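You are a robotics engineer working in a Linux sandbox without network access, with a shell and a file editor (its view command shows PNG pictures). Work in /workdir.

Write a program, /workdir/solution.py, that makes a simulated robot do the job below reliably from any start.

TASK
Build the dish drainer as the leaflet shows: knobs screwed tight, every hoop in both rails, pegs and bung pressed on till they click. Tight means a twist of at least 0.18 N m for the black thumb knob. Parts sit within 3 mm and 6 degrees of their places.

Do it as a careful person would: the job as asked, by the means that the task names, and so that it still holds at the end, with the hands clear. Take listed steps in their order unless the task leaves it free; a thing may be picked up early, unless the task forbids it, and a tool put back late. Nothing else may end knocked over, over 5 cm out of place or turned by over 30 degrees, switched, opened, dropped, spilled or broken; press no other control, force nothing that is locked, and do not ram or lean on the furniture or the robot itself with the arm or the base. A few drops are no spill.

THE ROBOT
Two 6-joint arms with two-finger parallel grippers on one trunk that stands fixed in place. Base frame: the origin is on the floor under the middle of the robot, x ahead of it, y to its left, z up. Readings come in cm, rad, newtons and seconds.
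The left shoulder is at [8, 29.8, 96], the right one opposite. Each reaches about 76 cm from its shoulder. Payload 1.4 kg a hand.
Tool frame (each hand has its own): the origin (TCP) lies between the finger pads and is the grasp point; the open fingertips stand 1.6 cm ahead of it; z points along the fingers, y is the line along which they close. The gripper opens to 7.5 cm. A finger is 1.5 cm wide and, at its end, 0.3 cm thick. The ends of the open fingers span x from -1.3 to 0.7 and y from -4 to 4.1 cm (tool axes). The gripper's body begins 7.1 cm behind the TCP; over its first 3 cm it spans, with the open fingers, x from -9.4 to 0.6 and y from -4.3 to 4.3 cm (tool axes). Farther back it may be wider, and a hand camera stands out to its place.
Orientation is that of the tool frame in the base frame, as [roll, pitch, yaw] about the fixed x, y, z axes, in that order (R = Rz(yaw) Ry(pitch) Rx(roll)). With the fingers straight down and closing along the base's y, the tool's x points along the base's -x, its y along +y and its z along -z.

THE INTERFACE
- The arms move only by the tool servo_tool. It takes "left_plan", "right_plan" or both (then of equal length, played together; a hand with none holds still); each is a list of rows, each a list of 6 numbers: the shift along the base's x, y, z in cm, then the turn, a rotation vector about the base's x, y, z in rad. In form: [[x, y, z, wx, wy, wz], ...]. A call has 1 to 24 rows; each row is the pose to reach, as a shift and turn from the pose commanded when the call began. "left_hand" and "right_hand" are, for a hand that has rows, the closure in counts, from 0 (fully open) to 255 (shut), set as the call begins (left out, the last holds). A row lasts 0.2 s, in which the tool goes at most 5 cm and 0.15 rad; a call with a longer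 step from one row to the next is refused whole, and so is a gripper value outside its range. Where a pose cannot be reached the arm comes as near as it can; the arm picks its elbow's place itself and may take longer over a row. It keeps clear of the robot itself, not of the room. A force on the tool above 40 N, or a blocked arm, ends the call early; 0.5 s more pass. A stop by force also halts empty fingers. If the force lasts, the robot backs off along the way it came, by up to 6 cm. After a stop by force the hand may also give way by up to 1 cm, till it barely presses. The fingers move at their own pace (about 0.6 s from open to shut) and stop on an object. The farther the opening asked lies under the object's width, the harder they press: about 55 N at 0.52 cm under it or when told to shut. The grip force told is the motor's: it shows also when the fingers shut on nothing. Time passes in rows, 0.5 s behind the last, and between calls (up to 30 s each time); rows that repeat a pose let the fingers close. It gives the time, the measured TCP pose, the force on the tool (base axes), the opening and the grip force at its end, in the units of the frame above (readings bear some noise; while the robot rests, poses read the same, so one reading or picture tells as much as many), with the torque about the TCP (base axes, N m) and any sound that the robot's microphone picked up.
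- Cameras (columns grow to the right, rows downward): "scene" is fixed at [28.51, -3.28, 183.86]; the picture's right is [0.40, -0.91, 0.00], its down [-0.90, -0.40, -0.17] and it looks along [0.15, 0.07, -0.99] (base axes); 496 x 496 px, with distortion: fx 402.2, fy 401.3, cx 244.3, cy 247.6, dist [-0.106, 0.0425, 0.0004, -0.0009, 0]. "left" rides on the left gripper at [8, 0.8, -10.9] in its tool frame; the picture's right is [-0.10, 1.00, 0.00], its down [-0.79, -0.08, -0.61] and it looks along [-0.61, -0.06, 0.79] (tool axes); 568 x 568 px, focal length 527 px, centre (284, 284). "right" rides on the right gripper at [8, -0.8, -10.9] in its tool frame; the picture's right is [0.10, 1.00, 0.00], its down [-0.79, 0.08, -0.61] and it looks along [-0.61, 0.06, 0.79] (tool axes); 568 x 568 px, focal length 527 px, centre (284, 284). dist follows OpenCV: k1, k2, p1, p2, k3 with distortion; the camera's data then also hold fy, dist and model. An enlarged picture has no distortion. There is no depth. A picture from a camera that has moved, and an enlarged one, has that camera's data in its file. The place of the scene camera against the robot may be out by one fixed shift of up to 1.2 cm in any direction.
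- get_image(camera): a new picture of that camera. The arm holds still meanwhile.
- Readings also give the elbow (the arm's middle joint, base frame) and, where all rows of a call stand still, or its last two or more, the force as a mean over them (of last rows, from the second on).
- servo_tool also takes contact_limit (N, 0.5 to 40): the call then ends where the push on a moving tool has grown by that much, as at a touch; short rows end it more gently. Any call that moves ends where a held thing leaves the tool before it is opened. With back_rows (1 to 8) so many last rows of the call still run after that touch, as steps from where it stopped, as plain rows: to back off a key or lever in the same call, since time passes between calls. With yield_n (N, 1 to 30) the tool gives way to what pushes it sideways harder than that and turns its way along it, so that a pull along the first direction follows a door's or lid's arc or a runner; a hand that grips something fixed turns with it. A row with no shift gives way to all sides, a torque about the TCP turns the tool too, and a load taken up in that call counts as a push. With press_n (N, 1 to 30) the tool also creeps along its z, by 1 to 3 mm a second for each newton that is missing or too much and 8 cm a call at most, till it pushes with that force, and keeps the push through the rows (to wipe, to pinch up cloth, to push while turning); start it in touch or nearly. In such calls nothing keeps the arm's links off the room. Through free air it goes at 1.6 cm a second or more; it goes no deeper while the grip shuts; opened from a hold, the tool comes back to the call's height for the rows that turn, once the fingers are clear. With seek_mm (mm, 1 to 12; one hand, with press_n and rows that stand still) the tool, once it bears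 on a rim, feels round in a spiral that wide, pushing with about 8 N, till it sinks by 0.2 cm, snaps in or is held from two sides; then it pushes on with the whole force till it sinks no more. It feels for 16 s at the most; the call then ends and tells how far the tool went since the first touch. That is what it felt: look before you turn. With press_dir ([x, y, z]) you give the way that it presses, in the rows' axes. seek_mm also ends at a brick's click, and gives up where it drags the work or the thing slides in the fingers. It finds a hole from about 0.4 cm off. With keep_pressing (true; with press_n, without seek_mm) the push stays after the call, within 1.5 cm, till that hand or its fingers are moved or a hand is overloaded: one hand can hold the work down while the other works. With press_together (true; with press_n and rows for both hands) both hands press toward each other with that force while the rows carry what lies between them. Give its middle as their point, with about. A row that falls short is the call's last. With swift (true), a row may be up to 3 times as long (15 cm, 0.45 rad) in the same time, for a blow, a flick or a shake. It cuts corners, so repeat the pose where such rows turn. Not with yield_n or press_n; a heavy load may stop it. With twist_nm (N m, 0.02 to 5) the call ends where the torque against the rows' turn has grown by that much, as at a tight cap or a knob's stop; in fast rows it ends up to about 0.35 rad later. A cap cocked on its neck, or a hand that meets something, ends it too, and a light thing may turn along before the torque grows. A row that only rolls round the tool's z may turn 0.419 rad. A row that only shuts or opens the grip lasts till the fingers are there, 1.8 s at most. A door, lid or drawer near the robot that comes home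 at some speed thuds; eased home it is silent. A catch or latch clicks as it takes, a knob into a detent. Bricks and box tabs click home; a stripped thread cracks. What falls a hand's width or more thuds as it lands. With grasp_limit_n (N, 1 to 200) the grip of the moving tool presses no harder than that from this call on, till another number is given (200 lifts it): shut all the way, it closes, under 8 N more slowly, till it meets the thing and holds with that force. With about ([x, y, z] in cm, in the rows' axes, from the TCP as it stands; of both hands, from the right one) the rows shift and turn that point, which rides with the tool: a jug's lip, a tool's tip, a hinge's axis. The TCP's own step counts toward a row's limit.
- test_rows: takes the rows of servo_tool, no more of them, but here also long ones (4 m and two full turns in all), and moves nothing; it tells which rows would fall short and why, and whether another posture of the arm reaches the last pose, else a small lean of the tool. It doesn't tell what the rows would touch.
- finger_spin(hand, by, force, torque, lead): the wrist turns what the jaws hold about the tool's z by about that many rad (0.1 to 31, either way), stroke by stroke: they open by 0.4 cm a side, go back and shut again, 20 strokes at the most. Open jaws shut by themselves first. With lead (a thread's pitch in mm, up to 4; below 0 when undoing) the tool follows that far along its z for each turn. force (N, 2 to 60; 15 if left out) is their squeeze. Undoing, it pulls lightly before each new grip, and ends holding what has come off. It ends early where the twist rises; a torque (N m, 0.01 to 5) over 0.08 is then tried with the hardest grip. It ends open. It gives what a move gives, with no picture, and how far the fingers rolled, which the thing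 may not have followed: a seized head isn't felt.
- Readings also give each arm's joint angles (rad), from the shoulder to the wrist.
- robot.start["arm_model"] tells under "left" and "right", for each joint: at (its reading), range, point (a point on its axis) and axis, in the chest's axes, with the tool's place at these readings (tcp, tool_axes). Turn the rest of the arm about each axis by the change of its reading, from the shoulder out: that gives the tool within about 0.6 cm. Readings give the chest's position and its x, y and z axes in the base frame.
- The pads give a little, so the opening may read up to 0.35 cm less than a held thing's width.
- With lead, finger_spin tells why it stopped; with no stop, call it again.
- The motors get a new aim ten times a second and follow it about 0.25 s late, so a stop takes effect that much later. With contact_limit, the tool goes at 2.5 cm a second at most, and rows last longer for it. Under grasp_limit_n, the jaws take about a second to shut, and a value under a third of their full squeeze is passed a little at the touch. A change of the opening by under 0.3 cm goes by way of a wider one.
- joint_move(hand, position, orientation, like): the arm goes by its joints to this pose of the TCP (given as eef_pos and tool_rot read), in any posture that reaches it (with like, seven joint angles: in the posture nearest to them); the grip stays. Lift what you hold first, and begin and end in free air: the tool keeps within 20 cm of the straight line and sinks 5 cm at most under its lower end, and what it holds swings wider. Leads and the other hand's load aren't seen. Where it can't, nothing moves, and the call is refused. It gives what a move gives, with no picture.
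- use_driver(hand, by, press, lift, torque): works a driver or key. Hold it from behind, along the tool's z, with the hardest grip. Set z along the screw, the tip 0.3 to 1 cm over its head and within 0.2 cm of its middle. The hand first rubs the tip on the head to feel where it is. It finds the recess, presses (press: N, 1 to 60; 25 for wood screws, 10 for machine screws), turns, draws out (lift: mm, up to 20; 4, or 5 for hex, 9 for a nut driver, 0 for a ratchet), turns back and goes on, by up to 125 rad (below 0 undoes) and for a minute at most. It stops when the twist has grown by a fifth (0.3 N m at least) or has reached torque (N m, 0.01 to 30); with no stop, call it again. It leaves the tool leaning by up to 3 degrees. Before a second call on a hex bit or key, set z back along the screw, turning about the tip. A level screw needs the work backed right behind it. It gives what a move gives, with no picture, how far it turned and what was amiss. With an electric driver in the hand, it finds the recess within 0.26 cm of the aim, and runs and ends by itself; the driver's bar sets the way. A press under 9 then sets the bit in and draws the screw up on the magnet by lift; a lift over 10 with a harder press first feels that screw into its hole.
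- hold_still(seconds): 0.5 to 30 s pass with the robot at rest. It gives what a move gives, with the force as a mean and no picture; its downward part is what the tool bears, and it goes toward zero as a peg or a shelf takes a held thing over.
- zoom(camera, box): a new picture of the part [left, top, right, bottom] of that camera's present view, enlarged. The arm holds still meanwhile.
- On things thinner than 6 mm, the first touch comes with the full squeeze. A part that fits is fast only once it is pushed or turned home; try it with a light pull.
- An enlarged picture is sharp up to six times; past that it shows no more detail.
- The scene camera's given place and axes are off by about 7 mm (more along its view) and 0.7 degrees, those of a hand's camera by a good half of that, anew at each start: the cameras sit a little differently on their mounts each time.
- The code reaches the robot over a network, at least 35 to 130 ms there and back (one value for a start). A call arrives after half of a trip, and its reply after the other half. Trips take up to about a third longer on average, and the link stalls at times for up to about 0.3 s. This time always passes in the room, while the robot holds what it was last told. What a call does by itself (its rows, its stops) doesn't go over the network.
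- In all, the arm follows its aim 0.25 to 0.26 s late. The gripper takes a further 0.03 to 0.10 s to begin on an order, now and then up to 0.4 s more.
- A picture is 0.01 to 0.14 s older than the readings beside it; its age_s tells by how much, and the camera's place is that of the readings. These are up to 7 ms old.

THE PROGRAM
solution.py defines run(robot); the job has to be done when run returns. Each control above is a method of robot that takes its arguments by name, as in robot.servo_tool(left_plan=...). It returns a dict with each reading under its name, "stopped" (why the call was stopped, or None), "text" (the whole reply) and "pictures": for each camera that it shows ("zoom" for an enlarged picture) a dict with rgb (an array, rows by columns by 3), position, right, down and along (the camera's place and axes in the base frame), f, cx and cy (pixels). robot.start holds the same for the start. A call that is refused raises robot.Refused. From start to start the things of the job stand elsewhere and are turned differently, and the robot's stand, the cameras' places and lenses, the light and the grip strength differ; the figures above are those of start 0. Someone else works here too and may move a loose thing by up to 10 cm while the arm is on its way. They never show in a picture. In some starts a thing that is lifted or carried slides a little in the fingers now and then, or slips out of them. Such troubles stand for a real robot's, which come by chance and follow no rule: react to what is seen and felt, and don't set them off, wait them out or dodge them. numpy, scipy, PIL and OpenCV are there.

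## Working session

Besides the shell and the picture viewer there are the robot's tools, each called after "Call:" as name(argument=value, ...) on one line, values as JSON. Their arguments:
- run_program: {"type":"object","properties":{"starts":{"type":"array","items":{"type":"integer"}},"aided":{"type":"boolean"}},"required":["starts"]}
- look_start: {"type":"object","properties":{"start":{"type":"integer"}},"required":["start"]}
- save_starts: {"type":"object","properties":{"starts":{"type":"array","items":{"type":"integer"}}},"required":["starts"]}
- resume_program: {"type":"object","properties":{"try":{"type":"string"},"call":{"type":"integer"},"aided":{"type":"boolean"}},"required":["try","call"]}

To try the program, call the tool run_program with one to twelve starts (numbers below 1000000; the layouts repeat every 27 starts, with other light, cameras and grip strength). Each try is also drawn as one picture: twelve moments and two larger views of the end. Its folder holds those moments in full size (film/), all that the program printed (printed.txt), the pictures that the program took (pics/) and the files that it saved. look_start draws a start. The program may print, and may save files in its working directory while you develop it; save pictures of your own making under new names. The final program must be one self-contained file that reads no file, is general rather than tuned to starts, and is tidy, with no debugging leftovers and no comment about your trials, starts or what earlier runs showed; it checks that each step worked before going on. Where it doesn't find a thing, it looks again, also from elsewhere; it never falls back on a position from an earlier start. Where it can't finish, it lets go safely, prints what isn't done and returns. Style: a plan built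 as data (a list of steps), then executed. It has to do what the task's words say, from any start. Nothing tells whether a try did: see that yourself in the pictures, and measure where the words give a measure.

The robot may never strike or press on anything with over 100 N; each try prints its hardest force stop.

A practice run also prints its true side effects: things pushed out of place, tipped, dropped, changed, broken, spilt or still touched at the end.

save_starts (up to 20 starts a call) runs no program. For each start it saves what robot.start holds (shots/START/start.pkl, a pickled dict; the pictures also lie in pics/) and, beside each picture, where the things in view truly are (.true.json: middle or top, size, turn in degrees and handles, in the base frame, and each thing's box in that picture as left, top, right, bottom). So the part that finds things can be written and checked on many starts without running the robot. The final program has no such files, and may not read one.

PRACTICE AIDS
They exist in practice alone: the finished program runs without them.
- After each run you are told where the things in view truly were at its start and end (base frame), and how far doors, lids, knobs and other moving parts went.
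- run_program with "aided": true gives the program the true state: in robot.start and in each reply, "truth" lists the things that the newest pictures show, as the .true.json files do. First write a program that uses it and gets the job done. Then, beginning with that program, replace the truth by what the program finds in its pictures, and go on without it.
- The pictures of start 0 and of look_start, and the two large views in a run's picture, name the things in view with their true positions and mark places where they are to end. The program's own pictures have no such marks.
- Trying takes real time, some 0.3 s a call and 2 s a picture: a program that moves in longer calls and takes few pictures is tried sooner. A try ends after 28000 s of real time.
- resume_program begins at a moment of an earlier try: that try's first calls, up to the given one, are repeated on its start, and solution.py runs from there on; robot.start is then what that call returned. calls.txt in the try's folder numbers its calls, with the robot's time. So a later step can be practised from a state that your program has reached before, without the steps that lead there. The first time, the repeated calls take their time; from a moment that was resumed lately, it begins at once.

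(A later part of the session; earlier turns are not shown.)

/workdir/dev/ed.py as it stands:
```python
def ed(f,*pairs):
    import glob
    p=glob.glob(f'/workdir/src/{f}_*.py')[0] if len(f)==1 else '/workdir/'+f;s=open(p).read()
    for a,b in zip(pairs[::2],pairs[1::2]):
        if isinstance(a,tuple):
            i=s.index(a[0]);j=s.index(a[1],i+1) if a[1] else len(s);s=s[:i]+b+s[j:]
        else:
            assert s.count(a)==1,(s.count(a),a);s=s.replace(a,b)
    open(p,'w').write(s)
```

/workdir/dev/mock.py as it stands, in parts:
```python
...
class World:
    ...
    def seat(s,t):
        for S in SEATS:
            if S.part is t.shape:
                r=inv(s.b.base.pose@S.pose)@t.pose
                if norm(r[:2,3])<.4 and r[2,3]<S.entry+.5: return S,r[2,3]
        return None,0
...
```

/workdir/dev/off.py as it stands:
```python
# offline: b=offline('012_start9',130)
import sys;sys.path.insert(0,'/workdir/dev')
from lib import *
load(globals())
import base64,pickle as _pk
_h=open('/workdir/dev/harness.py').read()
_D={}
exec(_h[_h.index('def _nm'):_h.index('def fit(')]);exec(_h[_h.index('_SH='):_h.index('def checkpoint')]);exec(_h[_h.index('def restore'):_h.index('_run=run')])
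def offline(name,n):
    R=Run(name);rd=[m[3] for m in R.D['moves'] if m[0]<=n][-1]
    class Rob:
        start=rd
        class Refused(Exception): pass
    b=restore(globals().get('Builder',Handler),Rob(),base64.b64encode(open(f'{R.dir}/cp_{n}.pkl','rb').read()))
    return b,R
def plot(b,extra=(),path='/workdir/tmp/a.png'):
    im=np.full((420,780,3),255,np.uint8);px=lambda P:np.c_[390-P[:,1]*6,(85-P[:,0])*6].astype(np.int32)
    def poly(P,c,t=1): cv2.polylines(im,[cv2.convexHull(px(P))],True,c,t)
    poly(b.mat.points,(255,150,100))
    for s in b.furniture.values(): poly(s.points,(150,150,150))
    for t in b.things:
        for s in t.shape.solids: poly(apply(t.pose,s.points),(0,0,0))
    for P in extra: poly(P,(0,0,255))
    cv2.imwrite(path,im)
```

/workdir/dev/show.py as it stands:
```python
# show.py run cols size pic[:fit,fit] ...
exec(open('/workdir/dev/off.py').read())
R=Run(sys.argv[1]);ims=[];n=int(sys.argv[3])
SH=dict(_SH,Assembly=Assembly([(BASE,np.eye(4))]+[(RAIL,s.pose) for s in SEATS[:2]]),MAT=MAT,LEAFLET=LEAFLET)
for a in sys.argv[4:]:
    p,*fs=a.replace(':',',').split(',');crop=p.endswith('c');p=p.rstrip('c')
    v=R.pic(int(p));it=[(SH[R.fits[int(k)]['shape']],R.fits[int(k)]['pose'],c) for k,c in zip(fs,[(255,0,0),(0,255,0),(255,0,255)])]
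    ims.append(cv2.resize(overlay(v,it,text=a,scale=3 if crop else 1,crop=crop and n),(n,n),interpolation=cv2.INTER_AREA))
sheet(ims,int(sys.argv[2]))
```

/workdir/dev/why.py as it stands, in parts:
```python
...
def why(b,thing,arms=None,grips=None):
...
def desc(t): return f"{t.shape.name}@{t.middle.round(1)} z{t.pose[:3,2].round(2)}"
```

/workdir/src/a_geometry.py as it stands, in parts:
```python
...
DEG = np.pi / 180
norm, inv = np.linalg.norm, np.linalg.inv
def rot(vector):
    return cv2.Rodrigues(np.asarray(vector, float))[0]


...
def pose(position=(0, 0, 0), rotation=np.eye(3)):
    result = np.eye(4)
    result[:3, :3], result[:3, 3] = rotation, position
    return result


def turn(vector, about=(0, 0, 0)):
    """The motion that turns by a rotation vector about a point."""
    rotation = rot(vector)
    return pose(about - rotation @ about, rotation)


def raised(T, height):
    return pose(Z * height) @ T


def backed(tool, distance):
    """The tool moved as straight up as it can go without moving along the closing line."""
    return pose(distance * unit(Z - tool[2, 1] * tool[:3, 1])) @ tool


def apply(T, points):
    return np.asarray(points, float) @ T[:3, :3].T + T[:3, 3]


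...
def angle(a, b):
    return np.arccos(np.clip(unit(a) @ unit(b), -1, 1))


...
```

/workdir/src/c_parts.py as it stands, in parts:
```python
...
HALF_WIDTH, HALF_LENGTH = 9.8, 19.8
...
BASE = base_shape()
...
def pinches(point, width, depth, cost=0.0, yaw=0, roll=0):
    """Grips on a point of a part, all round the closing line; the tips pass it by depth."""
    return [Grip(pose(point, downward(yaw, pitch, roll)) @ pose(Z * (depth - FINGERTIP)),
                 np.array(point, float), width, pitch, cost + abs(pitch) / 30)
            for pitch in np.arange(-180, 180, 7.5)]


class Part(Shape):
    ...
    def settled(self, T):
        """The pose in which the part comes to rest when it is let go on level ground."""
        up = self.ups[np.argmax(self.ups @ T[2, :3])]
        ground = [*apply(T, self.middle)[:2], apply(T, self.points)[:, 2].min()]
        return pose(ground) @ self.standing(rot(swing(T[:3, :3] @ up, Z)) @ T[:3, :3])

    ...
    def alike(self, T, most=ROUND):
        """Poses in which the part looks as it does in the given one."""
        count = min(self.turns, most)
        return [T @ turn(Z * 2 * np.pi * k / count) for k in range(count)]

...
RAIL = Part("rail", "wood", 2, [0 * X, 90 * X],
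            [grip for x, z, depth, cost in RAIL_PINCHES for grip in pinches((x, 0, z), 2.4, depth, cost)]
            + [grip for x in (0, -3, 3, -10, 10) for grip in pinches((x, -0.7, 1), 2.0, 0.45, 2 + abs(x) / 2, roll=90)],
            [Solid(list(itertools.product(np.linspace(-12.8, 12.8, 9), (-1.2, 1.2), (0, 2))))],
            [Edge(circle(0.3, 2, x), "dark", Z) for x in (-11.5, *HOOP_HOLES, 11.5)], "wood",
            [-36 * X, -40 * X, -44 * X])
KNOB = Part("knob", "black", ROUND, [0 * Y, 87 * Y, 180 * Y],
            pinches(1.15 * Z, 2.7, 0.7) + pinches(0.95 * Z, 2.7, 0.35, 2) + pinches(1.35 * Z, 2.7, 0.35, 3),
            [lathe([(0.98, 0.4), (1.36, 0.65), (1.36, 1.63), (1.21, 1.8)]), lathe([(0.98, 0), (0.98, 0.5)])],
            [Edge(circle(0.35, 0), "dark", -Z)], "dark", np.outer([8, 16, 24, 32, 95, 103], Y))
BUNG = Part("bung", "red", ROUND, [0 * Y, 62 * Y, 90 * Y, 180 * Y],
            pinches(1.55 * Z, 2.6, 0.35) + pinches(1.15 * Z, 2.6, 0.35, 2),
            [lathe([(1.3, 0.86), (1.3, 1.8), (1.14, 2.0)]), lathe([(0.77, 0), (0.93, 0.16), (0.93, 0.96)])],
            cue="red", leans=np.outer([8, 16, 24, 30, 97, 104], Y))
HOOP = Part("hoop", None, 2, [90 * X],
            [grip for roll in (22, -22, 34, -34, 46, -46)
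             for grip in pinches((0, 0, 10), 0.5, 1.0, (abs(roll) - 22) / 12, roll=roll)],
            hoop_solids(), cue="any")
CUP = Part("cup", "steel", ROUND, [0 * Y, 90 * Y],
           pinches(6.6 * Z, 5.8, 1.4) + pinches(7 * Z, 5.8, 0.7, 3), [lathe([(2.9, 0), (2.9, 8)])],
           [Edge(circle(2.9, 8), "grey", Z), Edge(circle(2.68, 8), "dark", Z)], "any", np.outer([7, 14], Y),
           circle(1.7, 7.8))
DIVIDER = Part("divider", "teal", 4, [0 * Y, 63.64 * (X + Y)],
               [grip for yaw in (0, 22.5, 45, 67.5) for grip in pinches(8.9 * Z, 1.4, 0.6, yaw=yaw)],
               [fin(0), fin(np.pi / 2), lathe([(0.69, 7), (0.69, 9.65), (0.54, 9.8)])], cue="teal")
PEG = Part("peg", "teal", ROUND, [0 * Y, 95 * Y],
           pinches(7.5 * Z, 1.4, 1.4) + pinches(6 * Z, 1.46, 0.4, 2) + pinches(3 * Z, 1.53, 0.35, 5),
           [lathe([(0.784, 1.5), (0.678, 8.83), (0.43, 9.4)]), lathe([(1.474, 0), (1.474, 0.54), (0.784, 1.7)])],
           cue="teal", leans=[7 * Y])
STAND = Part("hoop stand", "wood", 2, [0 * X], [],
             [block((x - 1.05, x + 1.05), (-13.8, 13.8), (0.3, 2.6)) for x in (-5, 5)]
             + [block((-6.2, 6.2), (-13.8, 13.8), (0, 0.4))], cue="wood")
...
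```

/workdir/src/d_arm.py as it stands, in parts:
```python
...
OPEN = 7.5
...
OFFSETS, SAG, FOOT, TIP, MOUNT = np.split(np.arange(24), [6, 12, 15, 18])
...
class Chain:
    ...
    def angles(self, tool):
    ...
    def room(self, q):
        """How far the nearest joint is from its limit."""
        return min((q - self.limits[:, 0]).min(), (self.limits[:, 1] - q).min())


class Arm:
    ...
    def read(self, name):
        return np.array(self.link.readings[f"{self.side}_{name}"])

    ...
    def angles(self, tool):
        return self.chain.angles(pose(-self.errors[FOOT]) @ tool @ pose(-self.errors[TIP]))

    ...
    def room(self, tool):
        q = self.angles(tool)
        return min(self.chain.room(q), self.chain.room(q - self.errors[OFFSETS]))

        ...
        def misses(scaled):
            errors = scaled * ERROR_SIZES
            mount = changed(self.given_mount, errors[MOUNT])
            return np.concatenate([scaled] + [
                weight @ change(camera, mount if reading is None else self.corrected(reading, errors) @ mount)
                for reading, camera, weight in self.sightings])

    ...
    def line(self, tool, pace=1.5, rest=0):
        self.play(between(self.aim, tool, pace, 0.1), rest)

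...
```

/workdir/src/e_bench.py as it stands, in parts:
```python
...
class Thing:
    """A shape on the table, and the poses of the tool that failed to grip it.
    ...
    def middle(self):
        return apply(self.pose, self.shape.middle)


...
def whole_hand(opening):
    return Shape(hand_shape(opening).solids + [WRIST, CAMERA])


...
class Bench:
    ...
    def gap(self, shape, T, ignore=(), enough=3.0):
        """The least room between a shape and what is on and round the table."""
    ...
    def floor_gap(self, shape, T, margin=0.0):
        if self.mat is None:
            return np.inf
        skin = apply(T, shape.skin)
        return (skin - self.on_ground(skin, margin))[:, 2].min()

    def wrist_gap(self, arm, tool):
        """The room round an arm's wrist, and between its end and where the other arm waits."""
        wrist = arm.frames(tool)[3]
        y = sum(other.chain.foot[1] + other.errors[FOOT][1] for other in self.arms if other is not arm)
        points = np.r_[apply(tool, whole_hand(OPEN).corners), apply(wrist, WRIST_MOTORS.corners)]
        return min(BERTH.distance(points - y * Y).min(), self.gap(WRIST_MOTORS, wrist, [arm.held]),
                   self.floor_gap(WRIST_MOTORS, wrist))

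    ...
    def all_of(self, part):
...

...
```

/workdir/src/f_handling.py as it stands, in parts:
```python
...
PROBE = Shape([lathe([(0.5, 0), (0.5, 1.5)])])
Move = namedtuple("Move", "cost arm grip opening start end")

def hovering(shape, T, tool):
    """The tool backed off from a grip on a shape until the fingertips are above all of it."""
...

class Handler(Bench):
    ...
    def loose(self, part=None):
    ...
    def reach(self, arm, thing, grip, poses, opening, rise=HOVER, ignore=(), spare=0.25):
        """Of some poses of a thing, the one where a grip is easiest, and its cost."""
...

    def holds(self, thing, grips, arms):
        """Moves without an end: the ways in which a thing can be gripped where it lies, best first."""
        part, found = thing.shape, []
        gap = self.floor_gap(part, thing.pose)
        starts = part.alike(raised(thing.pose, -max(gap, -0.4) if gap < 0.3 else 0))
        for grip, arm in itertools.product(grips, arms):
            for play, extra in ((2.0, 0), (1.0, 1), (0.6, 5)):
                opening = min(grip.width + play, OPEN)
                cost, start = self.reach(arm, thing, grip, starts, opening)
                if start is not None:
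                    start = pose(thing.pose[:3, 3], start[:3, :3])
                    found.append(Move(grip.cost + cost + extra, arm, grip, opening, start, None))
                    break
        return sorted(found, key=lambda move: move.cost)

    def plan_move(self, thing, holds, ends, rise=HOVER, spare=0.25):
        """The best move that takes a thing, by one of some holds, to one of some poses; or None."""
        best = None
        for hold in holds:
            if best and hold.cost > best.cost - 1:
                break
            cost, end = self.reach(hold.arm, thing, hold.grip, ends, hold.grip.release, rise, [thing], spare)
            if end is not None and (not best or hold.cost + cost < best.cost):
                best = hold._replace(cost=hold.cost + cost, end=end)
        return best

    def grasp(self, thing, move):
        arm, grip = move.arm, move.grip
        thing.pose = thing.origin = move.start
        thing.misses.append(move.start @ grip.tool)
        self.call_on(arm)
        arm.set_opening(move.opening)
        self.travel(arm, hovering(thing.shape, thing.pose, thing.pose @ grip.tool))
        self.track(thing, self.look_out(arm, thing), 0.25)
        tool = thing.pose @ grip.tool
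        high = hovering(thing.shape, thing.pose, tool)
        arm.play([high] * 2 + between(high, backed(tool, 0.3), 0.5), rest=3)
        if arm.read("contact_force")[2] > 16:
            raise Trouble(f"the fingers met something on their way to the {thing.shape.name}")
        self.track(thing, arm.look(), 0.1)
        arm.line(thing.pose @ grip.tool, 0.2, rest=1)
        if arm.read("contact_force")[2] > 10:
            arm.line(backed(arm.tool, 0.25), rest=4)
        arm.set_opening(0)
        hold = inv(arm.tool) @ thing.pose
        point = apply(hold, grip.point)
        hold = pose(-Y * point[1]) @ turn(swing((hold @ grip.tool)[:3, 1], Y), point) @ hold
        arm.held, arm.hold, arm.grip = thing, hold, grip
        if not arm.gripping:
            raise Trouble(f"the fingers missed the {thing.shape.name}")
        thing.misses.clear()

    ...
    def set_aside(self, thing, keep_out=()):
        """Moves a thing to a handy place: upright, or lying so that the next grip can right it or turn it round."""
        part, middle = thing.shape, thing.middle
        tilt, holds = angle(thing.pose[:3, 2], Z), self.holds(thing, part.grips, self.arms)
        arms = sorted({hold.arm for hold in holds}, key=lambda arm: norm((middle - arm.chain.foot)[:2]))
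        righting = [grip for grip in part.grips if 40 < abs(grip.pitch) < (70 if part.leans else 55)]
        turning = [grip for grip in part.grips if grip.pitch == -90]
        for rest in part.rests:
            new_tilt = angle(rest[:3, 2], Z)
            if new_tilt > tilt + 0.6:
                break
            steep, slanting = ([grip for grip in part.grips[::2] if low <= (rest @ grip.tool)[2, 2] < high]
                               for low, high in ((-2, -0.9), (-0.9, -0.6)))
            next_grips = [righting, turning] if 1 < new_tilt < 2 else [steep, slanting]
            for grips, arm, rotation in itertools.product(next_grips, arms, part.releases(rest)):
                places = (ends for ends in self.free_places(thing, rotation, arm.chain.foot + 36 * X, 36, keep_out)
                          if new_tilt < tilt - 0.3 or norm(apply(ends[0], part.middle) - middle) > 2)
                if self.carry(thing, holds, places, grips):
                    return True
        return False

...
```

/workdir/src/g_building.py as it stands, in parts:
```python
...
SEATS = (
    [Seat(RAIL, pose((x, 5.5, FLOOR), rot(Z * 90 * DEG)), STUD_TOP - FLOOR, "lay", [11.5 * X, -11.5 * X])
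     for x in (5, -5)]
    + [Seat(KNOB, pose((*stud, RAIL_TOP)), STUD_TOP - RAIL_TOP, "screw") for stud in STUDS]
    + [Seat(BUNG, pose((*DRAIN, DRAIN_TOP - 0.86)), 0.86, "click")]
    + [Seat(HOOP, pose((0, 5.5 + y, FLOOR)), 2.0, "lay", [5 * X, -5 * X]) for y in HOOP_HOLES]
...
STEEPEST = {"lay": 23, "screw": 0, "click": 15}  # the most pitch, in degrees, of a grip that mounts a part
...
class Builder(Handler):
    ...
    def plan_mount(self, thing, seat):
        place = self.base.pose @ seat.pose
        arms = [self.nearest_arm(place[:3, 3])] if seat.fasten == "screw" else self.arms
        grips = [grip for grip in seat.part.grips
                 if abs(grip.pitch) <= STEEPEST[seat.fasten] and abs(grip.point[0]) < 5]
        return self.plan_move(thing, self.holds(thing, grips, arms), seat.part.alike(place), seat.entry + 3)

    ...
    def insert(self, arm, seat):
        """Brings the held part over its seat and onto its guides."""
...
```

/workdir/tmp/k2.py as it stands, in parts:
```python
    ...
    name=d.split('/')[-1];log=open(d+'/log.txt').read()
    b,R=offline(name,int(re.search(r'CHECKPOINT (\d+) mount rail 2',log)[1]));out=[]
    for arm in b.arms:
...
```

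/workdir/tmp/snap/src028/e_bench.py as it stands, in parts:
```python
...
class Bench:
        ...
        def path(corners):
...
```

View /workdir/runs/036_start25/film.png

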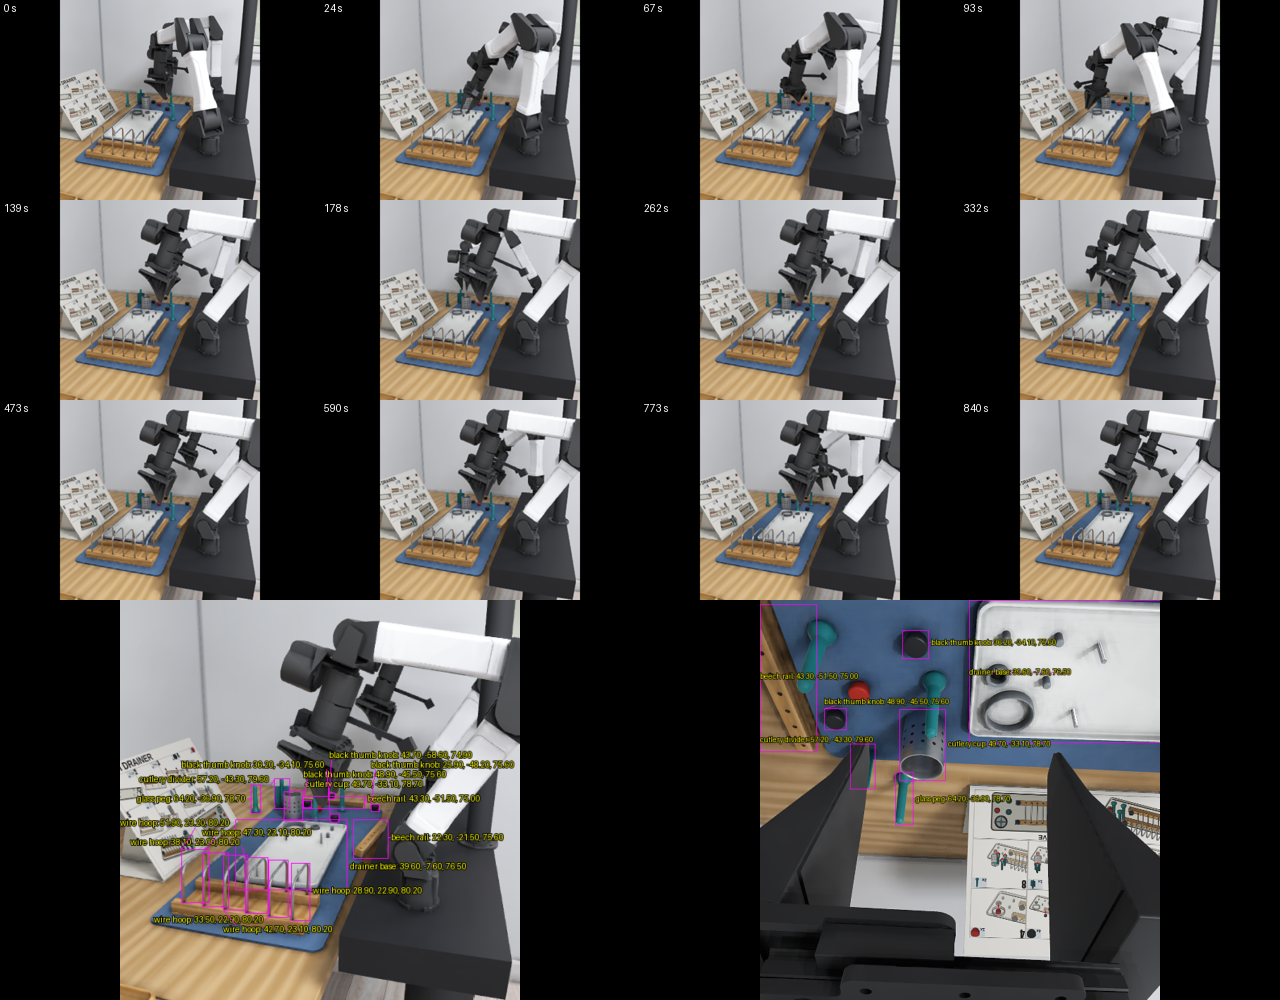

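```bash
cd /workdir && sed -n 60,96p src/c_parts.py; cat > tmp/c2.py <<'E'
import sys;sys.path.insert(0,'/workdir/dev')
from off import *
exec(open('dev/why.py').read())
np.set_printoptions(suppress=True,precision=2,linewidth=200)
def table(b,t,arm,n=14):
    best=[];part=t.shape
    for g in part.grips:
        for T in part.alike(t.pose):
            tool=T@g.tool;h=whole_hand(round(g.width+1,1))
            if tool[2,2]<-.25 and arm.room(tool)>-.25 and b.floor_gap(h,tool)>-1.5:
                v=[arm.room(tool),arm.room(raised(tool,4.5)),arm.room(hovering(part,T,tool)),b.floor_gap(h,tool),b.gap(h,tool),b.gap(h,backed(tool,4.5)),b.wrist_gap(arm,tool)]
                best.append((min(10*min(v[:3])-.6,v[3]-.1,v[4]-.25,v[5]-.25,v[6]-1),np.array(v),g.pitch,g.point,tool[:3,2],arm.angles(tool)))
    for x in sorted(best,key=lambda x:-x[0])[:n]: print(*x[1:])
if __name__=='__main__':
  b,R=offline('036_start25',357)
  t=min(b.all_of(RAIL),key=lambda t:t.middle[0]);print(desc(t),t.pose[:3,0]);arm=b.arms[1]
  print(arm.errors[OFFSETS]/DEG,[a.errors[FOOT] for a in b.arms]);why(b,t);table(b,t,arm)
  print(len(b.holds(t,RAIL.grips,b.arms)))
  b,R=offline('036_start24',1137)
  t=b.loose(PEG)[0];print(desc(t));arm=b.arms[1]
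  print(arm.errors[OFFSETS]/DEG,[a.errors[FOOT] for a in b.arms],b.mat.points[:,:2].max(0));why(b,t,[arm]);table(b,t,arm)
E
python tmp/c2.py | sed 's/np.float64//g'; python dev/show.py 036_start24 2 560 268 269; cp tmp/a.png tmp/b.png;  python dev/show.py 036_start25 2 560 117 118
```

```text
STUDS = [(5, 17), (-5, 17), (5, -6), (-5, -6)]
PINS = [(0, -10.8), (-5.8, -10.8), (-5.8, -16.5)]
RING, DRAIN = (5.18, -14.6), (-0.6, -16.8)
HOOP_HOLES = [-7.5, -4.5, -1.5, 1.5, 4.5, 7.5]


def base_shape():
    a, b = HALF_WIDTH, HALF_LENGTH
    posts = [lathe([(0.3, FLOOR), (0.3, STUD_TOP - 0.15), (0.18, STUD_TOP)], *at) for at in STUDS]
    posts += [lathe([(0.49, FLOOR), (0.49, PIN_TOP - 0.14), (0.35, PIN_TOP)], *at) for at in PINS]
    posts += [lathe([(3.25, FLOOR), (3.25, RING_TOP)], *RING),
              lathe([(1.4, FLOOR), (1.4, DRAIN_TOP)], *DRAIN)]
    walls = [block((s * (a - 0.4), s * a), (1 - b, b - 1), (0, RIM)) for s in (1, -1)]
    walls += [block((1 - a, a - 1), (s * (b - 0.4), s * b), (0, RIM)) for s in (1, -1)]
    edges = [Edge(np.r_[rounded(a, b, 1.6, RIM), rounded(a, b, 1.6, 0.44)], "light"),
             Edge(circle(2.97, RING_TOP, *RING), "any"), Edge(circle(0.93, DRAIN_TOP, *DRAIN), "dark")]
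    return Shape(posts + walls, edges + [Edge(post.points, "dark") for post in posts])


BASE = base_shape()
WHITE_FLOOR = grid(np.array([0, 4, FLOOR]), 7, 12, 1.0)

# Sections through a finger: z, its two ends in x, its two faces outward from the pad.
FINGER = [(1.6, 0.53, -0.71, 0, 0.24), (1.3, 0.53, -0.96, 0, 0.32), (-1.09, 0.53, -2.99, 0.06, 0.75),
          (-4.88, 0.53, -6.18, 0.3, 2.26), (-5.5, 0.53, -8.89, 1.31, 2.58)]
PALM = block((-9.4, 0.7), (-6.5, 6.5), (-10.5, -5.3))
WRIST = lathe([(4.3, -21), (4.3, -10)], x=-4.3)
WRIST_MOTORS = Shape([block((-10, 4), (-4, 4), (-4, 11))])
LINK = block((-4.5, 4.5), (-4.5, 4.5), (-5, 30))
CAMERA = Solid([(x, y, z) for y in (-3.2, 3.2)
                for x, z in ((9.8, -9.5), (6.2, -12.3), (11.5, -11.7), (8, -14.8), (0, -15), (0, -12.5))])


@lru_cache(maxsize=64)
def hand_shape(opening):
    fingers = [Solid([(x, side * (opening / 2 + y), z) for z, *s in piece for x in s[:2] for y in s[2:]])
               for side in (1, -1) for piece in (FINGER[:3], FINGER[2:])]
rail@[ 22.1 -19.5  75.1] z[-0.21 -0.01  0.98] [0.09 1.   0.03]
[ 0.55 -1.24  0.62 -1.84  0.6   2.07] [array([-0.64,  1.15, -0.89]), array([-0.39,  1.81, -0.36])]
left {'room': 230, 'gap': 61, 'floor': 39, 'room up': 2}
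    room ((-0.0), (7.5), array([ 0.2 , -0.12, -0.97]), array([ 0.12,  0.99, -0.1 ]))
    gap ((-2.25), (45.0), array([ 0.08, -0.7 , -0.71]), array([ 0.22,  0.71, -0.67]))
    floor ((-0.23), (52.5), array([ 0.06, -0.78, -0.62]), array([ 0.23,  0.61, -0.76]))
    room up ((-0.08), (15.0), array([ 0.18, -0.25, -0.95]), array([ 0.15,  0.96, -0.23]))
right {'gap': 104, 'room': 210, 'floor': 18}
    gap ((-0.83), (-37.5), array([ 0.11, -0.6 , -0.79]), array([-0.2 , -0.79,  0.57]))
    room ((-0.0), (15.0), array([ 0.23,  0.27, -0.94]), array([-0.04, -0.96, -0.28]))
    floor ((-0.18), (52.5), array([ 0.2 ,  0.79, -0.57]), array([ 0.11, -0.6 , -0.79]))
[ 0.35  0.25  0.25 -1.33 -0.61 -1.55 -0.22] -45.0 [8.  0.  1.1] [ 0.08 -0.7  -0.71] [ 1.09  1.01  1.42  1.39  0.41 -0.15]
[ 0.56  0.43  0.43  0.7  -0.87 -1.61 -0.21] -30.0 [11.5  0.   1.1] [ 0.14 -0.49 -0.86] [ 1.11  0.84  1.53  1.19  0.35 -0.23]
[ 0.72  0.58  0.58  0.75 -1.12 -1.72 -0.6 ] -22.5 [11.5  0.   1.1] [ 0.16 -0.37 -0.91] [ 1.1   0.72  1.68  1.02  0.32 -0.28]
[ 0.51  0.39  0.39  0.1  -0.91 -1.77 -0.18] -37.5 [8.  0.  1.1] [ 0.11 -0.6  -0.79] [ 1.08  0.88  1.57  1.23  0.39 -0.21]
[ 0.85  0.87  0.87  0.89 -1.52 -1.87 -0.91] -7.5 [11.5  0.   1.1] [ 0.2  -0.12 -0.97] [ 1.07  0.49  1.96  0.7   0.23 -0.39]
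[ 0.88  0.72  0.73  0.81 -1.34 -1.88 -0.93] -15.0 [11.5  0.   1.1] [ 0.18 -0.25 -0.95] [ 1.09  0.6   1.82  0.86  0.28 -0.34]
[ 0.66  0.53  0.53  0.6  -1.19 -1.93 -0.63] -30.0 [8.  0.  1.1] [ 0.14 -0.49 -0.86] [ 1.08  0.76  1.71  1.08  0.36 -0.27]
[ 0.72  0.77  0.75  0.94 -1.66 -1.97 -0.75] 0.0 [11.5  0.   1.1] [ 0.21  0.01 -0.98] [ 1.04  0.39  2.1   0.54  0.18 -0.44]
[ 0.82  0.66  0.66  0.65 -1.45 -2.03 -1.01] -22.5 [8.  0.  1.1] [ 0.16 -0.37 -0.91] [ 1.06  0.64  1.85  0.92  0.33 -0.33]
[ 0.59  0.65  0.63  0.88 -1.76 -2.05 -0.8 ] 7.5 [11.5  0.   1.1] [ 0.22  0.14 -0.97] [ 1.01  0.3   2.23  0.37  0.12 -0.5 ]
[ 0.83  0.8   0.8   0.71 -1.67 -2.07 -1.32] -15.0 [8.  0.  1.1] [ 0.18 -0.25 -0.95] [ 1.04  0.52  1.98  0.77  0.29 -0.38]
[ 0.7   0.75  0.73  0.79 -1.85 -2.2  -1.06] -7.5 [8.  0.  1.1] [ 0.2  -0.12 -0.97] [ 1.02  0.41  2.11  0.62  0.24 -0.44]
[ 0.47  0.53  0.51  0.83 -1.81 -2.25 -1.07] 15.0 [11.5  0.   1.1] [ 0.23  0.27 -0.94] [ 0.96  0.23  2.35  0.21  0.04 -0.55]
[ 0.35  0.41  0.39  0.8  -1.82 -2.27 -1.17] 22.5 [11.5  0.   1.1] [ 0.23  0.39 -0.89] [ 0.91  0.18  2.46  0.03 -0.06 -0.59]
0
peg@[ 76.1 -21.9  73.6] z[ 0.99  0.05 -0.09]
[-0.26 -0.98 -0.65 -1.61  1.5   1.19] [array([ 1.03,  1.16, -1.52]), array([-0.26,  1.86, -1.11])] [69.6  53.51]
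right {'room': 806, 'floor': 7}
    room ((-0.07), (157.5), array([ 0.91, -0.22, -0.35]), array([-0.4 , -0.68, -0.61]))
    floor ((-4.01), (157.5), array([ 0.88,  0.38, -0.28]), array([-0.47,  0.77, -0.43]))
[-0.14 -0.11 -0.18 -1.25  0.26  2.27  3.  ] 142.5 [0. 0. 3.] [ 0.73  0.34 -0.6 ] [-0.02  1.55  0.16  0.56 -0.37  0.37]
[-0.18 -0.24 -0.25 -0.6   0.23  2.31  3.  ] 142.5 [0. 0. 3.] [ 0.73  0.19 -0.66] [ 0.03  1.54  0.12  0.64 -0.17  0.19]
```

View /workdir/tmp/b.png

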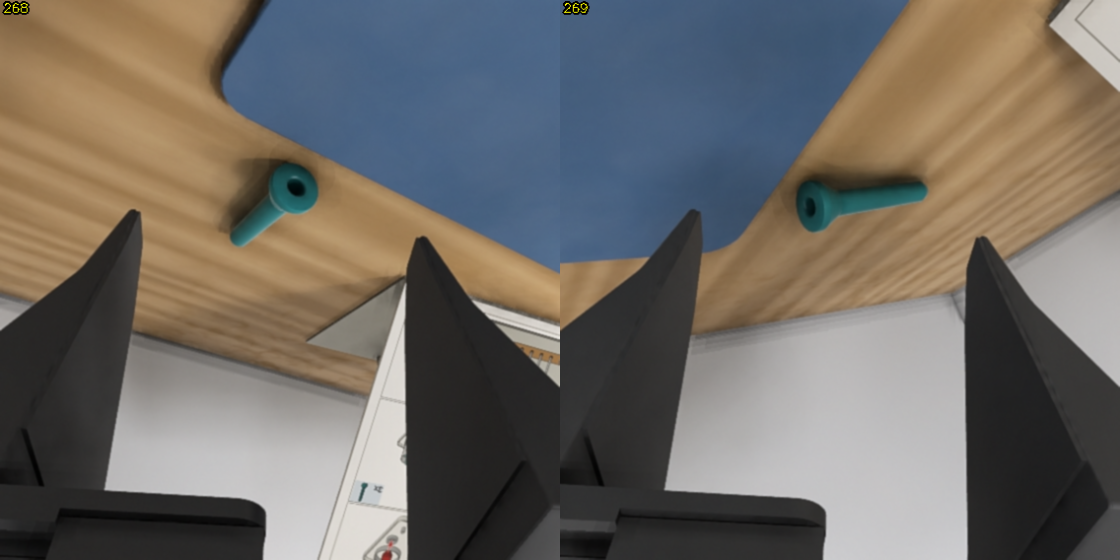

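View /workdir/tmp/a.png

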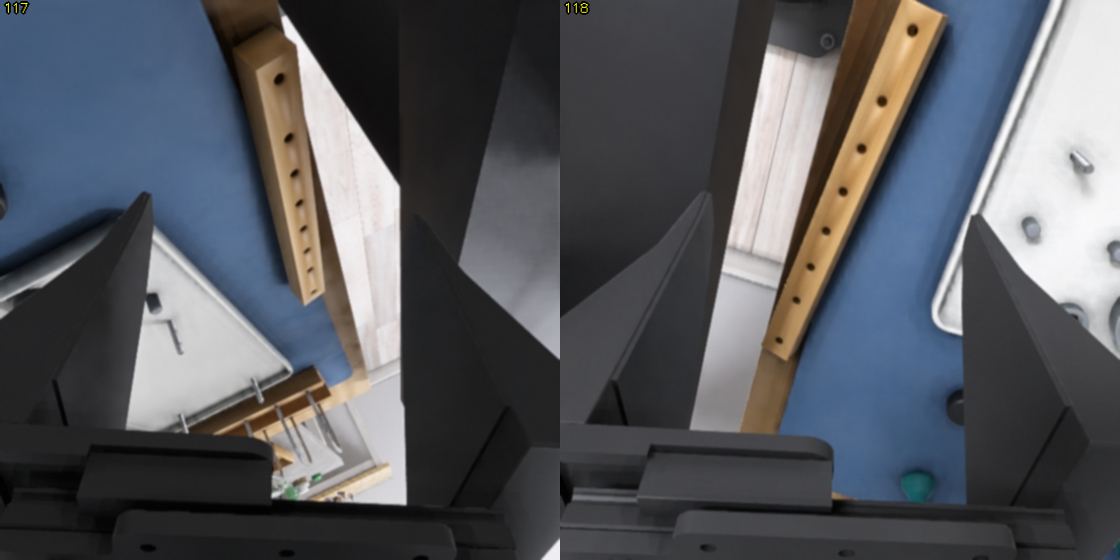

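```bash
cd /workdir && cat > tmp/e37.py <<'E'
import sys;sys.path.insert(0,'/workdir/dev')
from ed import ed
ed('c',
'''           pinches(7.5 * Z, 1.4, 1.4) + pinches(6 * Z, 1.46, 0.4, 2) + pinches(3 * Z, 1.53, 0.35, 5),
''','''           pinches(7.5 * Z, 1.4, 1.4) + pinches(6 * Z, 1.46, 0.4, 2) + pinches(3 * Z, 1.53, 0.35, 5)
           + pinches(0.3 * Z, 2.95, 0.5, 12) + pinches(8.3 * Z, 1.38, 0.25, 12),
''')
ed('f',
'''Move = namedtuple("Move", "cost arm grip opening start end")''',
'''# The hand comes to the thing as approach says; the closing fingers square it up to the grip.
Move = namedtuple("Move", "cost arm approach grip opening start end")''',
('''        for grip, arm in itertools.product(grips, arms):
            for play, extra''','''    def plan_move'''),
'''        for skew in (0, 11, -11, 20, -20) if part is RAIL else (0,):
            for grip, arm in itertools.product(grips if len(found) < 10 else [], arms):
                approach = grip._replace(tool=turn(X * skew * DEG, grip.point) @ grip.tool)
                for play, extra in ((2.0, 0), (1.0, 1), (0.6, 5)):
                    opening = min(grip.width + play + abs(skew) / 30, OPEN)
                    cost, start = self.reach(arm, thing, approach, starts, opening)
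                    if start is not None:
                        found.append(Move(grip.cost + cost + extra + abs(skew) / 2, arm, approach, grip, opening,
                                          pose(thing.pose[:3, 3], start[:3, :3]), None))
                        break
        return sorted(found, key=lambda move: move.cost)

''',
'''        thing.misses.append(move.start @ grip.tool)''','''        thing.misses.append(move.start @ approach)''',
'''        arm, grip = move.arm, move.grip
        thing.pose = thing.origin''','''        arm, grip, approach = move.arm, move.grip, move.approach.tool
        thing.pose = thing.origin''',
'''hovering(thing.shape, thing.pose, thing.pose @ grip.tool))''','''hovering(thing.shape, thing.pose, thing.pose @ approach))''',
'''        tool = thing.pose @ grip.tool
        high =''','''        tool = thing.pose @ approach
        high =''',
'''        arm.line(thing.pose @ grip.tool, 0.2, rest=1)''','''        arm.line(thing.pose @ approach, 0.2, rest=1)''')
ed('g','''if abs(grip.pitch) <= STEEPEST[seat.fasten] and abs(grip.point[0]) < 5]''','''if abs(grip.pitch) <= STEEPEST[seat.fasten] and abs(grip.point[0]) < 5 and grip.cost < 10]''')
E
python tmp/e37.py; cat > tmp/c3.py <<'E'
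import sys;sys.path.insert(0,'/workdir/tmp')
from c2 import *
import time
def dry(b):
    def pick(t,m): print('   pick',m.arm.side,round(m.cost,1),m.grip.point,m.grip.pitch,'z0',(m.start@m.approach.tool)[:3,2],'open',m.opening,'end',m.end[:3,3],m.end[:3,2]);b._t=t
    def put(arm,end): b._t.pose=b._t.shape.settled(end)
    b.pick=pick;b.put_down=put
if __name__=='__main__':
  b,R=offline('036_start25',357);dry(b)
  t=min(b.all_of(RAIL),key=lambda t:t.middle[0]);t0=time.time()
  H=b.holds(t,RAIL.grips,b.arms);print(len(H),time.time()-t0)
  m=b.plan_mount(t,SEATS[0]);print(m and b.pick(t,m));print(b.set_aside(t))
  b,R=offline('036_start24',1137);dry(b)
  t=b.loose(PEG)[0];table(b,t,b.arms[1],6);P=t.pose
  for dx in (0,.5,1,1.5,2):
    t.pose=pose(X*dx)@P;print(dx,len(b.holds(t,PEG.grips,b.arms)))
  t.pose=P
  for k in range(3): print(b.set_aside(t),desc(t))
E
python tmp/c3.py
```

```text
50 2.3696653842926025
   pick right 17.5 [3.  0.  1.1] 7.5 z0 [-0.12  0.17 -0.98] open 4.066666666666666 end [44.27  0.3  74.83] [-0.  0.  1.]
None
   pick right 14.7 [3.  0.  1.1] 0.0 z0 [-0.13  0.04 -0.99] open 5.066666666666667 end [ 25.51 -28.49  74.21] [0. 0. 1.]
True
[0.33 0.31 0.31 0.29 0.53 1.81 3.  ] 142.5 [0.  0.  0.3] [ 0.73  0.04 -0.68] [0.1  1.28 0.63 0.41 0.04 0.03]
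[ 0.35  0.34  0.34 -0.45  0.54  1.78  3.  ] 142.5 [0.  0.  0.3] [ 0.73  0.19 -0.66] [ 0.03  1.28  0.65  0.37 -0.17  0.19]
[ 0.3   0.29  0.27 -0.47  0.54  1.8   3.  ] 142.5 [0.  0.  0.3] [ 0.74 -0.12 -0.66] [ 0.16  1.3   0.6   0.41  0.24 -0.14]
[ 0.35  0.36  0.34 -1.09  0.54  1.79  3.  ] 142.5 [0.  0.  0.3] [ 0.73  0.34 -0.6 ] [-0.03  1.31  0.65  0.3  -0.37  0.37]
[ 0.26  0.26  0.21 -1.11  0.54  1.79  3.  ] 142.5 [0.  0.  0.3] [ 0.76 -0.27 -0.6 ] [ 0.22  1.35  0.56  0.38  0.44 -0.32]
[-0.14 -0.11 -0.18 -1.25  0.26  2.27  3.  ] 142.5 [0. 0. 3.] [ 0.73  0.34 -0.6 ] [-0.02  1.55  0.16  0.56 -0.37  0.37]
0 1
0.5 1
1 1
1.5 1
2 0
   pick right 20.1 [0.  0.  0.3] 142.5 z0 [ 0.73  0.04 -0.68] open 4.95 end [ 37.5  -32.72  74.51] [ 0.96  0.26 -0.09]
True peg@[ 42.  -31.5  74.1] z[ 0.96  0.26 -0.09]
   pick right 13.0 [0. 0. 6.] 75.0 z0 [-0.33 -0.09 -0.94] open 3.46 end [ 41.52 -31.21  73.18] [ 0.11 -0.06  0.99]
True peg@[ 42.  -31.5  77.7] z[-0.  0.  1.]
   pick right 2.6 [0.  0.  7.5] 0.0 z0 [ 0. -0. -1.] open 3.4 end [ 42.02 -25.5   73.7 ] [0. 0. 1.]
True peg@[ 42.  -25.5  78.4] z[0. 0. 1.]
```

```bash
cd /workdir && cat > tmp/e37b.py <<'E'
import sys;sys.path.insert(0,'/workdir/dev')
from ed import ed
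ed('f',
'''    def holds(self, thing, grips, arms):
''','''    def holds(self, thing, grips, arms, skew=np.zeros(3)):
''',
('''        for skew in (0, 11, -11, 20, -20)''','''    def plan_move'''),
'''        for grip, arm in itertools.product(grips, arms):
            approach = grip._replace(tool=turn(skew, grip.point) @ grip.tool)
            for play, extra in ((2.0, 0), (1.0, 1), (0.6, 5)):
                opening = min(grip.width + play + 2 * abs(skew[0]), OPEN)
                cost, start = self.reach(arm, thing, approach, starts, opening)
                if start is not None:
                    cost, start = cost + grip.cost + extra + 25 * norm(skew), pose(thing.pose[:3, 3], start[:3, :3])
                    found.append(Move(cost, arm, approach, grip, opening, start, None))
                    break
        return sorted(found, key=lambda move: move.cost)

    def any_holds(self, thing):
        """All holds on a thing; where there are few, also some with the hand a little askew."""
        part = thing.shape
        found = self.holds(thing, part.grips, self.arms)
        rolls = (11, -11, 20, -20) if part is RAIL else (0, 0, 0, 4, -4, 0, 8, -8)
        for skew in np.outer(rolls, X) + self.lots.uniform(-1, 1, (len(rolls), 3)) * (1, 3, 1 if part is RAIL else 7):
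            if len(found) < 8:
                found += self.holds(thing, part.grips, self.arms, skew * DEG)
        return sorted(found, key=lambda move: move.cost)

''',
'''angle(thing.pose[:3, 2], Z), self.holds(thing, part.grips, self.arms)''','''angle(thing.pose[:3, 2], Z), self.any_holds(thing)''')
E
python tmp/e37b.py; sed -i 's/b.holds(t,RAIL.grips,b.arms)/b.any_holds(t)/; s/b.holds(t,PEG.grips,b.arms)/b.any_holds(t)/' tmp/c3.py; python tmp/c3.py | grep -v "^\[" ; cat > dev/cover.py <<'E'
# cover.py run cp seed count: which random lies of a lone part cannot be set aside
import os;os.environ["OPENBLAS_NUM_THREADS"]="1"
import sys;sys.path.insert(0,'/workdir/tmp')
from c3 import *
b,R=offline(sys.argv[1],int(sys.argv[2]));rng=np.random.default_rng(int(sys.argv[3]))
b.pick=lambda t,m:None;b.put_down=lambda a,e:None
b.things=[t for t in b.things if t.shape in(BASE,STAND,HOOP)]
lo,hi=b.mat.points[:,:2].min(0)-[2.5,14],b.mat.points[:,:2].max(0)+[9,-15];print('area',lo,hi,'base',b.base.pose[:2,3])
t0=time.time();n=0
while time.time()-t0<float(sys.argv[4]):
    p=[RAIL,KNOB,BUNG,CUP,DIVIDER,PEG][rng.integers(6)];k=0 if rng.random()<.5 else rng.integers(len(p.rests))
    at=np.r_[rng.uniform(lo,hi),0];e=rng.integers(4)
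    if e<2: at[e]=lo[e]+rng.uniform(0,5)
    P=pose(at,rot(Z*(rng.uniform(0,7) if p is not RAIL else rng.normal(1.57,.3))))@p.rests[k];P=raised(P,-b.floor_gap(p,P))
    t=Thing(p,P);r=min(norm((t.middle-a.chain.foot-a.errors[FOOT])[:2]) for a in b.arms)
    if r>71 or b.gap(p,P)<1 or (abs(apply(inv(b.base.pose),t.middle)[:2])<(HALF_WIDTH,HALF_LENGTH)).all(): continue
    b.things.append(t);n+=1
    if not b.set_aside(t): print('FAIL',desc(t),'x',P[:3,0] if p is RAIL else '','r %.1f gap %.1f'%(r,b.gap(p,P,[t],9)),'holds',len(b.any_holds(t)),flush=True)
    b.things.remove(t)
print(n,'tried')
E
(python dev/cover.py 036_start25 268 1 420 > tmp/cov1.txt &  python dev/cover.py 036_start21 $(grep "CHECKPOINT.*find the parts" runs/036_start21/log.txt | awk '{print $5}') 2 420 > tmp/cov2.txt; wait); cat tmp/cov1.txt tmp/cov2.txt
```

```text
49 2.316901683807373
None
   pick right 14.4 [8.  0.  1.1] -22.5 z0 [-0.02 -0.39 -0.92] open 4.799154791533111 end [ 25.51 -28.49  74.21] [0. 0. 1.]
True
0 4
0.5 7
1 3
1.5 7
2 0
   pick right 20.1 [0.  0.  0.3] 142.5 z0 [ 0.73  0.04 -0.68] open 4.95 end [ 37.5  -32.72  74.51] [ 0.96  0.26 -0.09]
True peg@[ 42.  -31.5  74.1] z[ 0.96  0.26 -0.09]
   pick right 13.0 [0. 0. 6.] 75.0 z0 [-0.33 -0.09 -0.94] open 3.46 end [ 41.52 -31.21  73.18] [ 0.11 -0.06  0.99]
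True peg@[ 42.  -31.5  77.7] z[-0.  0.  1.]
   pick right 2.6 [0.  0.  7.5] 0.0 z0 [ 0. -0. -1.] open 3.4 end [ 42.02 -25.5   73.7 ] [0. 0. 1.]
True peg@[ 42.  -25.5  78.4] z[0. 0. 1.]
area [ 19.16 -60.4 ] [68.15 21.36] base [46.37 -5.67]
FAIL bung@[21.3 17.2 75.5] z[ 0.88 -0.47  0.  ] x  r 21.2 gap 3.4 holds 1
FAIL bung@[20.4 12.  74.8] z[ 0.62 -0.79  0.  ] x  r 24.3 gap 3.2 holds 0
FAIL bung@[20.5 21.3 74.7] z[ 0.83 -0.29  0.47] x  r 18.0 gap 3.2 holds 0
FAIL rail@[ 19.6 -22.3  74.7] z[ 1.   -0.01  0.  ] x [0.01 1.   0.  ] r 15.2 gap 2.5 holds 0
FAIL knob@[ 62.3 -60.3  74.4] z[0. 0. 1.] x  r 65.1 gap 2.2 holds 0
FAIL bung@[60.  17.7 74.8] z[ 0.87 -0.49  0.  ] x  r 56.3 gap 3.5 holds 0
227 tried
area [ 31.8  -58.51] [79.69 22.77] base [58.6  -3.27]
FAIL knob@[ 72.2 -16.5  74.6] z[-0.  0. -1.] x  r 65.6 gap 2.2 holds 0
FAIL bung@[71.9 -4.5 75. ] z[0.84 0.55 0.  ] x  r 68.3 gap 1.5 holds 0
FAIL bung@[72.7 -6.3 74.7] z[0. 0. 1.] x  r 68.5 gap 1.1 holds 0
FAIL divider@[ 73.6 -53.6  75.6] z[ 0.95 -0.31 -0.  ] x  r 70.9 gap 5.9 holds 0
FAIL peg@[ 69.3 -56.1  74.8] z[ 0.78  0.62 -0.09] x  r 67.9 gap 1.8 holds 0
191 tried
```

```bash
cd /workdir && ls runs/036_start18 | grep -v cp_; ls runs/036_start18/film; for d in runs/036_*; do echo -n "${d:14}: "; grep -A12 "INSPECT hoop\|===== mount hoop" $d/log.txt | grep -- "-> \[\|=====" | sed 's/.*===== mount.*/|/; s/.*-> \[//; s/\]//' | awk '{if($1=="|")printf("| ");else printf("%.1f ",$4)}'; echo; done; for d in runs/036_*; do echo -n "${d:14}: "; grep -c PULL_BASE $d/log.txt | tr '\n' ' '; grep -c REGRIP $d/log.txt | tr '\n' ' '; grep -c "enter False" $d/log.txt; done; sed -i 's/035_\*/036_*/; s/mount rail 2/bring the/' tmp/k2.py; python tmp/k2.py | head -12
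```

```text
calls.txt
film
film.png
log.pkl
log.txt
pics
printed.txt
solution.py
00_0s.png
01_58s.png
02_114s.png
03_188s.png
04_306s.png
05_473s.png
06_768s.png
07_947s.png
08_1171s.png
09_1444s.png
10_1780s.png
11_2183s.png
162: | -0.5 | -0.7 | -2.2 3.8 4.2 4.2 | -2.5 1.7 | -0.1 | 0.4 | 
163: | -0.5 | -0.6 | -0.3 | -1.6 | 0.2 | -0.1 | 
17: | -0.8 | -0.8 | -0.5 | -2.6 3.6 -0.3 | 1.6 | 0.0 
18: | 1.7 | -1.1 | 1.1 | -0.4 | 2.3 4.0 1.1 | -0.7 
19: | 0.0 | -0.1 | -1.5 | -1.3 | -2.6 1.6 | -2.7 1.4 | 
20: | -0.5 | -0.9 | -0.6 | -0.5 | -1.1 | -1.2 
21: | -1.9 | -0.6 | -2.4 1.3 | -0.8 | -1.4 | 1.1 | 
22: | -0.1 | -0.4 | -0.3 | -1.8 | 2.5 3.1 4.4 4.4 | 3.7 -0.3 
23: | -0.9 | -1.0 | -0.4 | 4.0 -0.4 | -0.2 | 3.3 3.9 4.0 4.0 | 
24: | -0.3 | -0.6 | 1.1 | -1.2 | -0.2 | 0.9 | 
25: 
26: | -0.6 | -0.7 | -2.0 | -0.3 | -0.6 | -0.1 | 
162: 1 54 1
163: 1 58 0
17: 1 40 1
18: 1 40 0
19: 1 53 0
20: 1 40 0
21: 1 43 0
22: 1 50 3
23: 1 40 1
24: 1 54 0
25: 1 0 0
26: 1 46 2
start162 [47.6 46.8 47.6 46.9] studs [38.0, 44.2] base [39.1 13.1] front 31.9 ['-18.   1.   0.']
start163 [47.6 46.8 47.6 46.9] studs [38.9, 45.1] base [39.3 11. ] front 32.4 ['-18.   2.   0.']
start17 [47.7 47.  47.7 47. ] studs [44.1, 42.5] base [40.2 -7.7] front 29.2 ['-14.  -4.   0.']
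start18 [47.5 46.8 47.6 46.9] studs [42.9, 43.6] base [40.6 -5. ] front 25.5 ['-10.  -3.   0.']
start19 [47.6 46.9 47.7 47. ] studs [40.3, 44.7] base [41.6 12.4] front 33.0 ['-17.   0.   0.']
start20 [47.6 46.8 47.5 46.8] studs [43.8, 42.3] base [41.7 -7.3] front 33.3 ['-16.  -3.   0.']
start21 [47.6 46.8 47.6 46.8] studs [43.8, 42.4] base [41.  -3.8] front 34.3 ['-18.  -1.   0.']
start22 [47.6 46.8 47.8 47.1] studs [35.7, 44.6] base [36.1  7.3] front 26.5 ['-16.   0.   0.']
start23 [47.6 46.9 47.7 46.9] studs [42.3, 44.6] base [38.9 -6.5] front 32.3 ['-18.  -7.   0.']
start24 [47.6 46.9 47.6 46.9] studs [38.1, 44.8] base [39.9 13.1] front 33.2 ['-18.   1.   0.']
start25 [48.1 47.3 47.7 47. ] studs [42.9, 42.6] base [39.4 -5.4] front 21.7 ['-7.  0.  0.']
start26 [47.7 46.9 47.6 46.9] studs [44.5, 41.5] base [40.9 -6.5] front 33.6 ['-18.   0.   0.']
```

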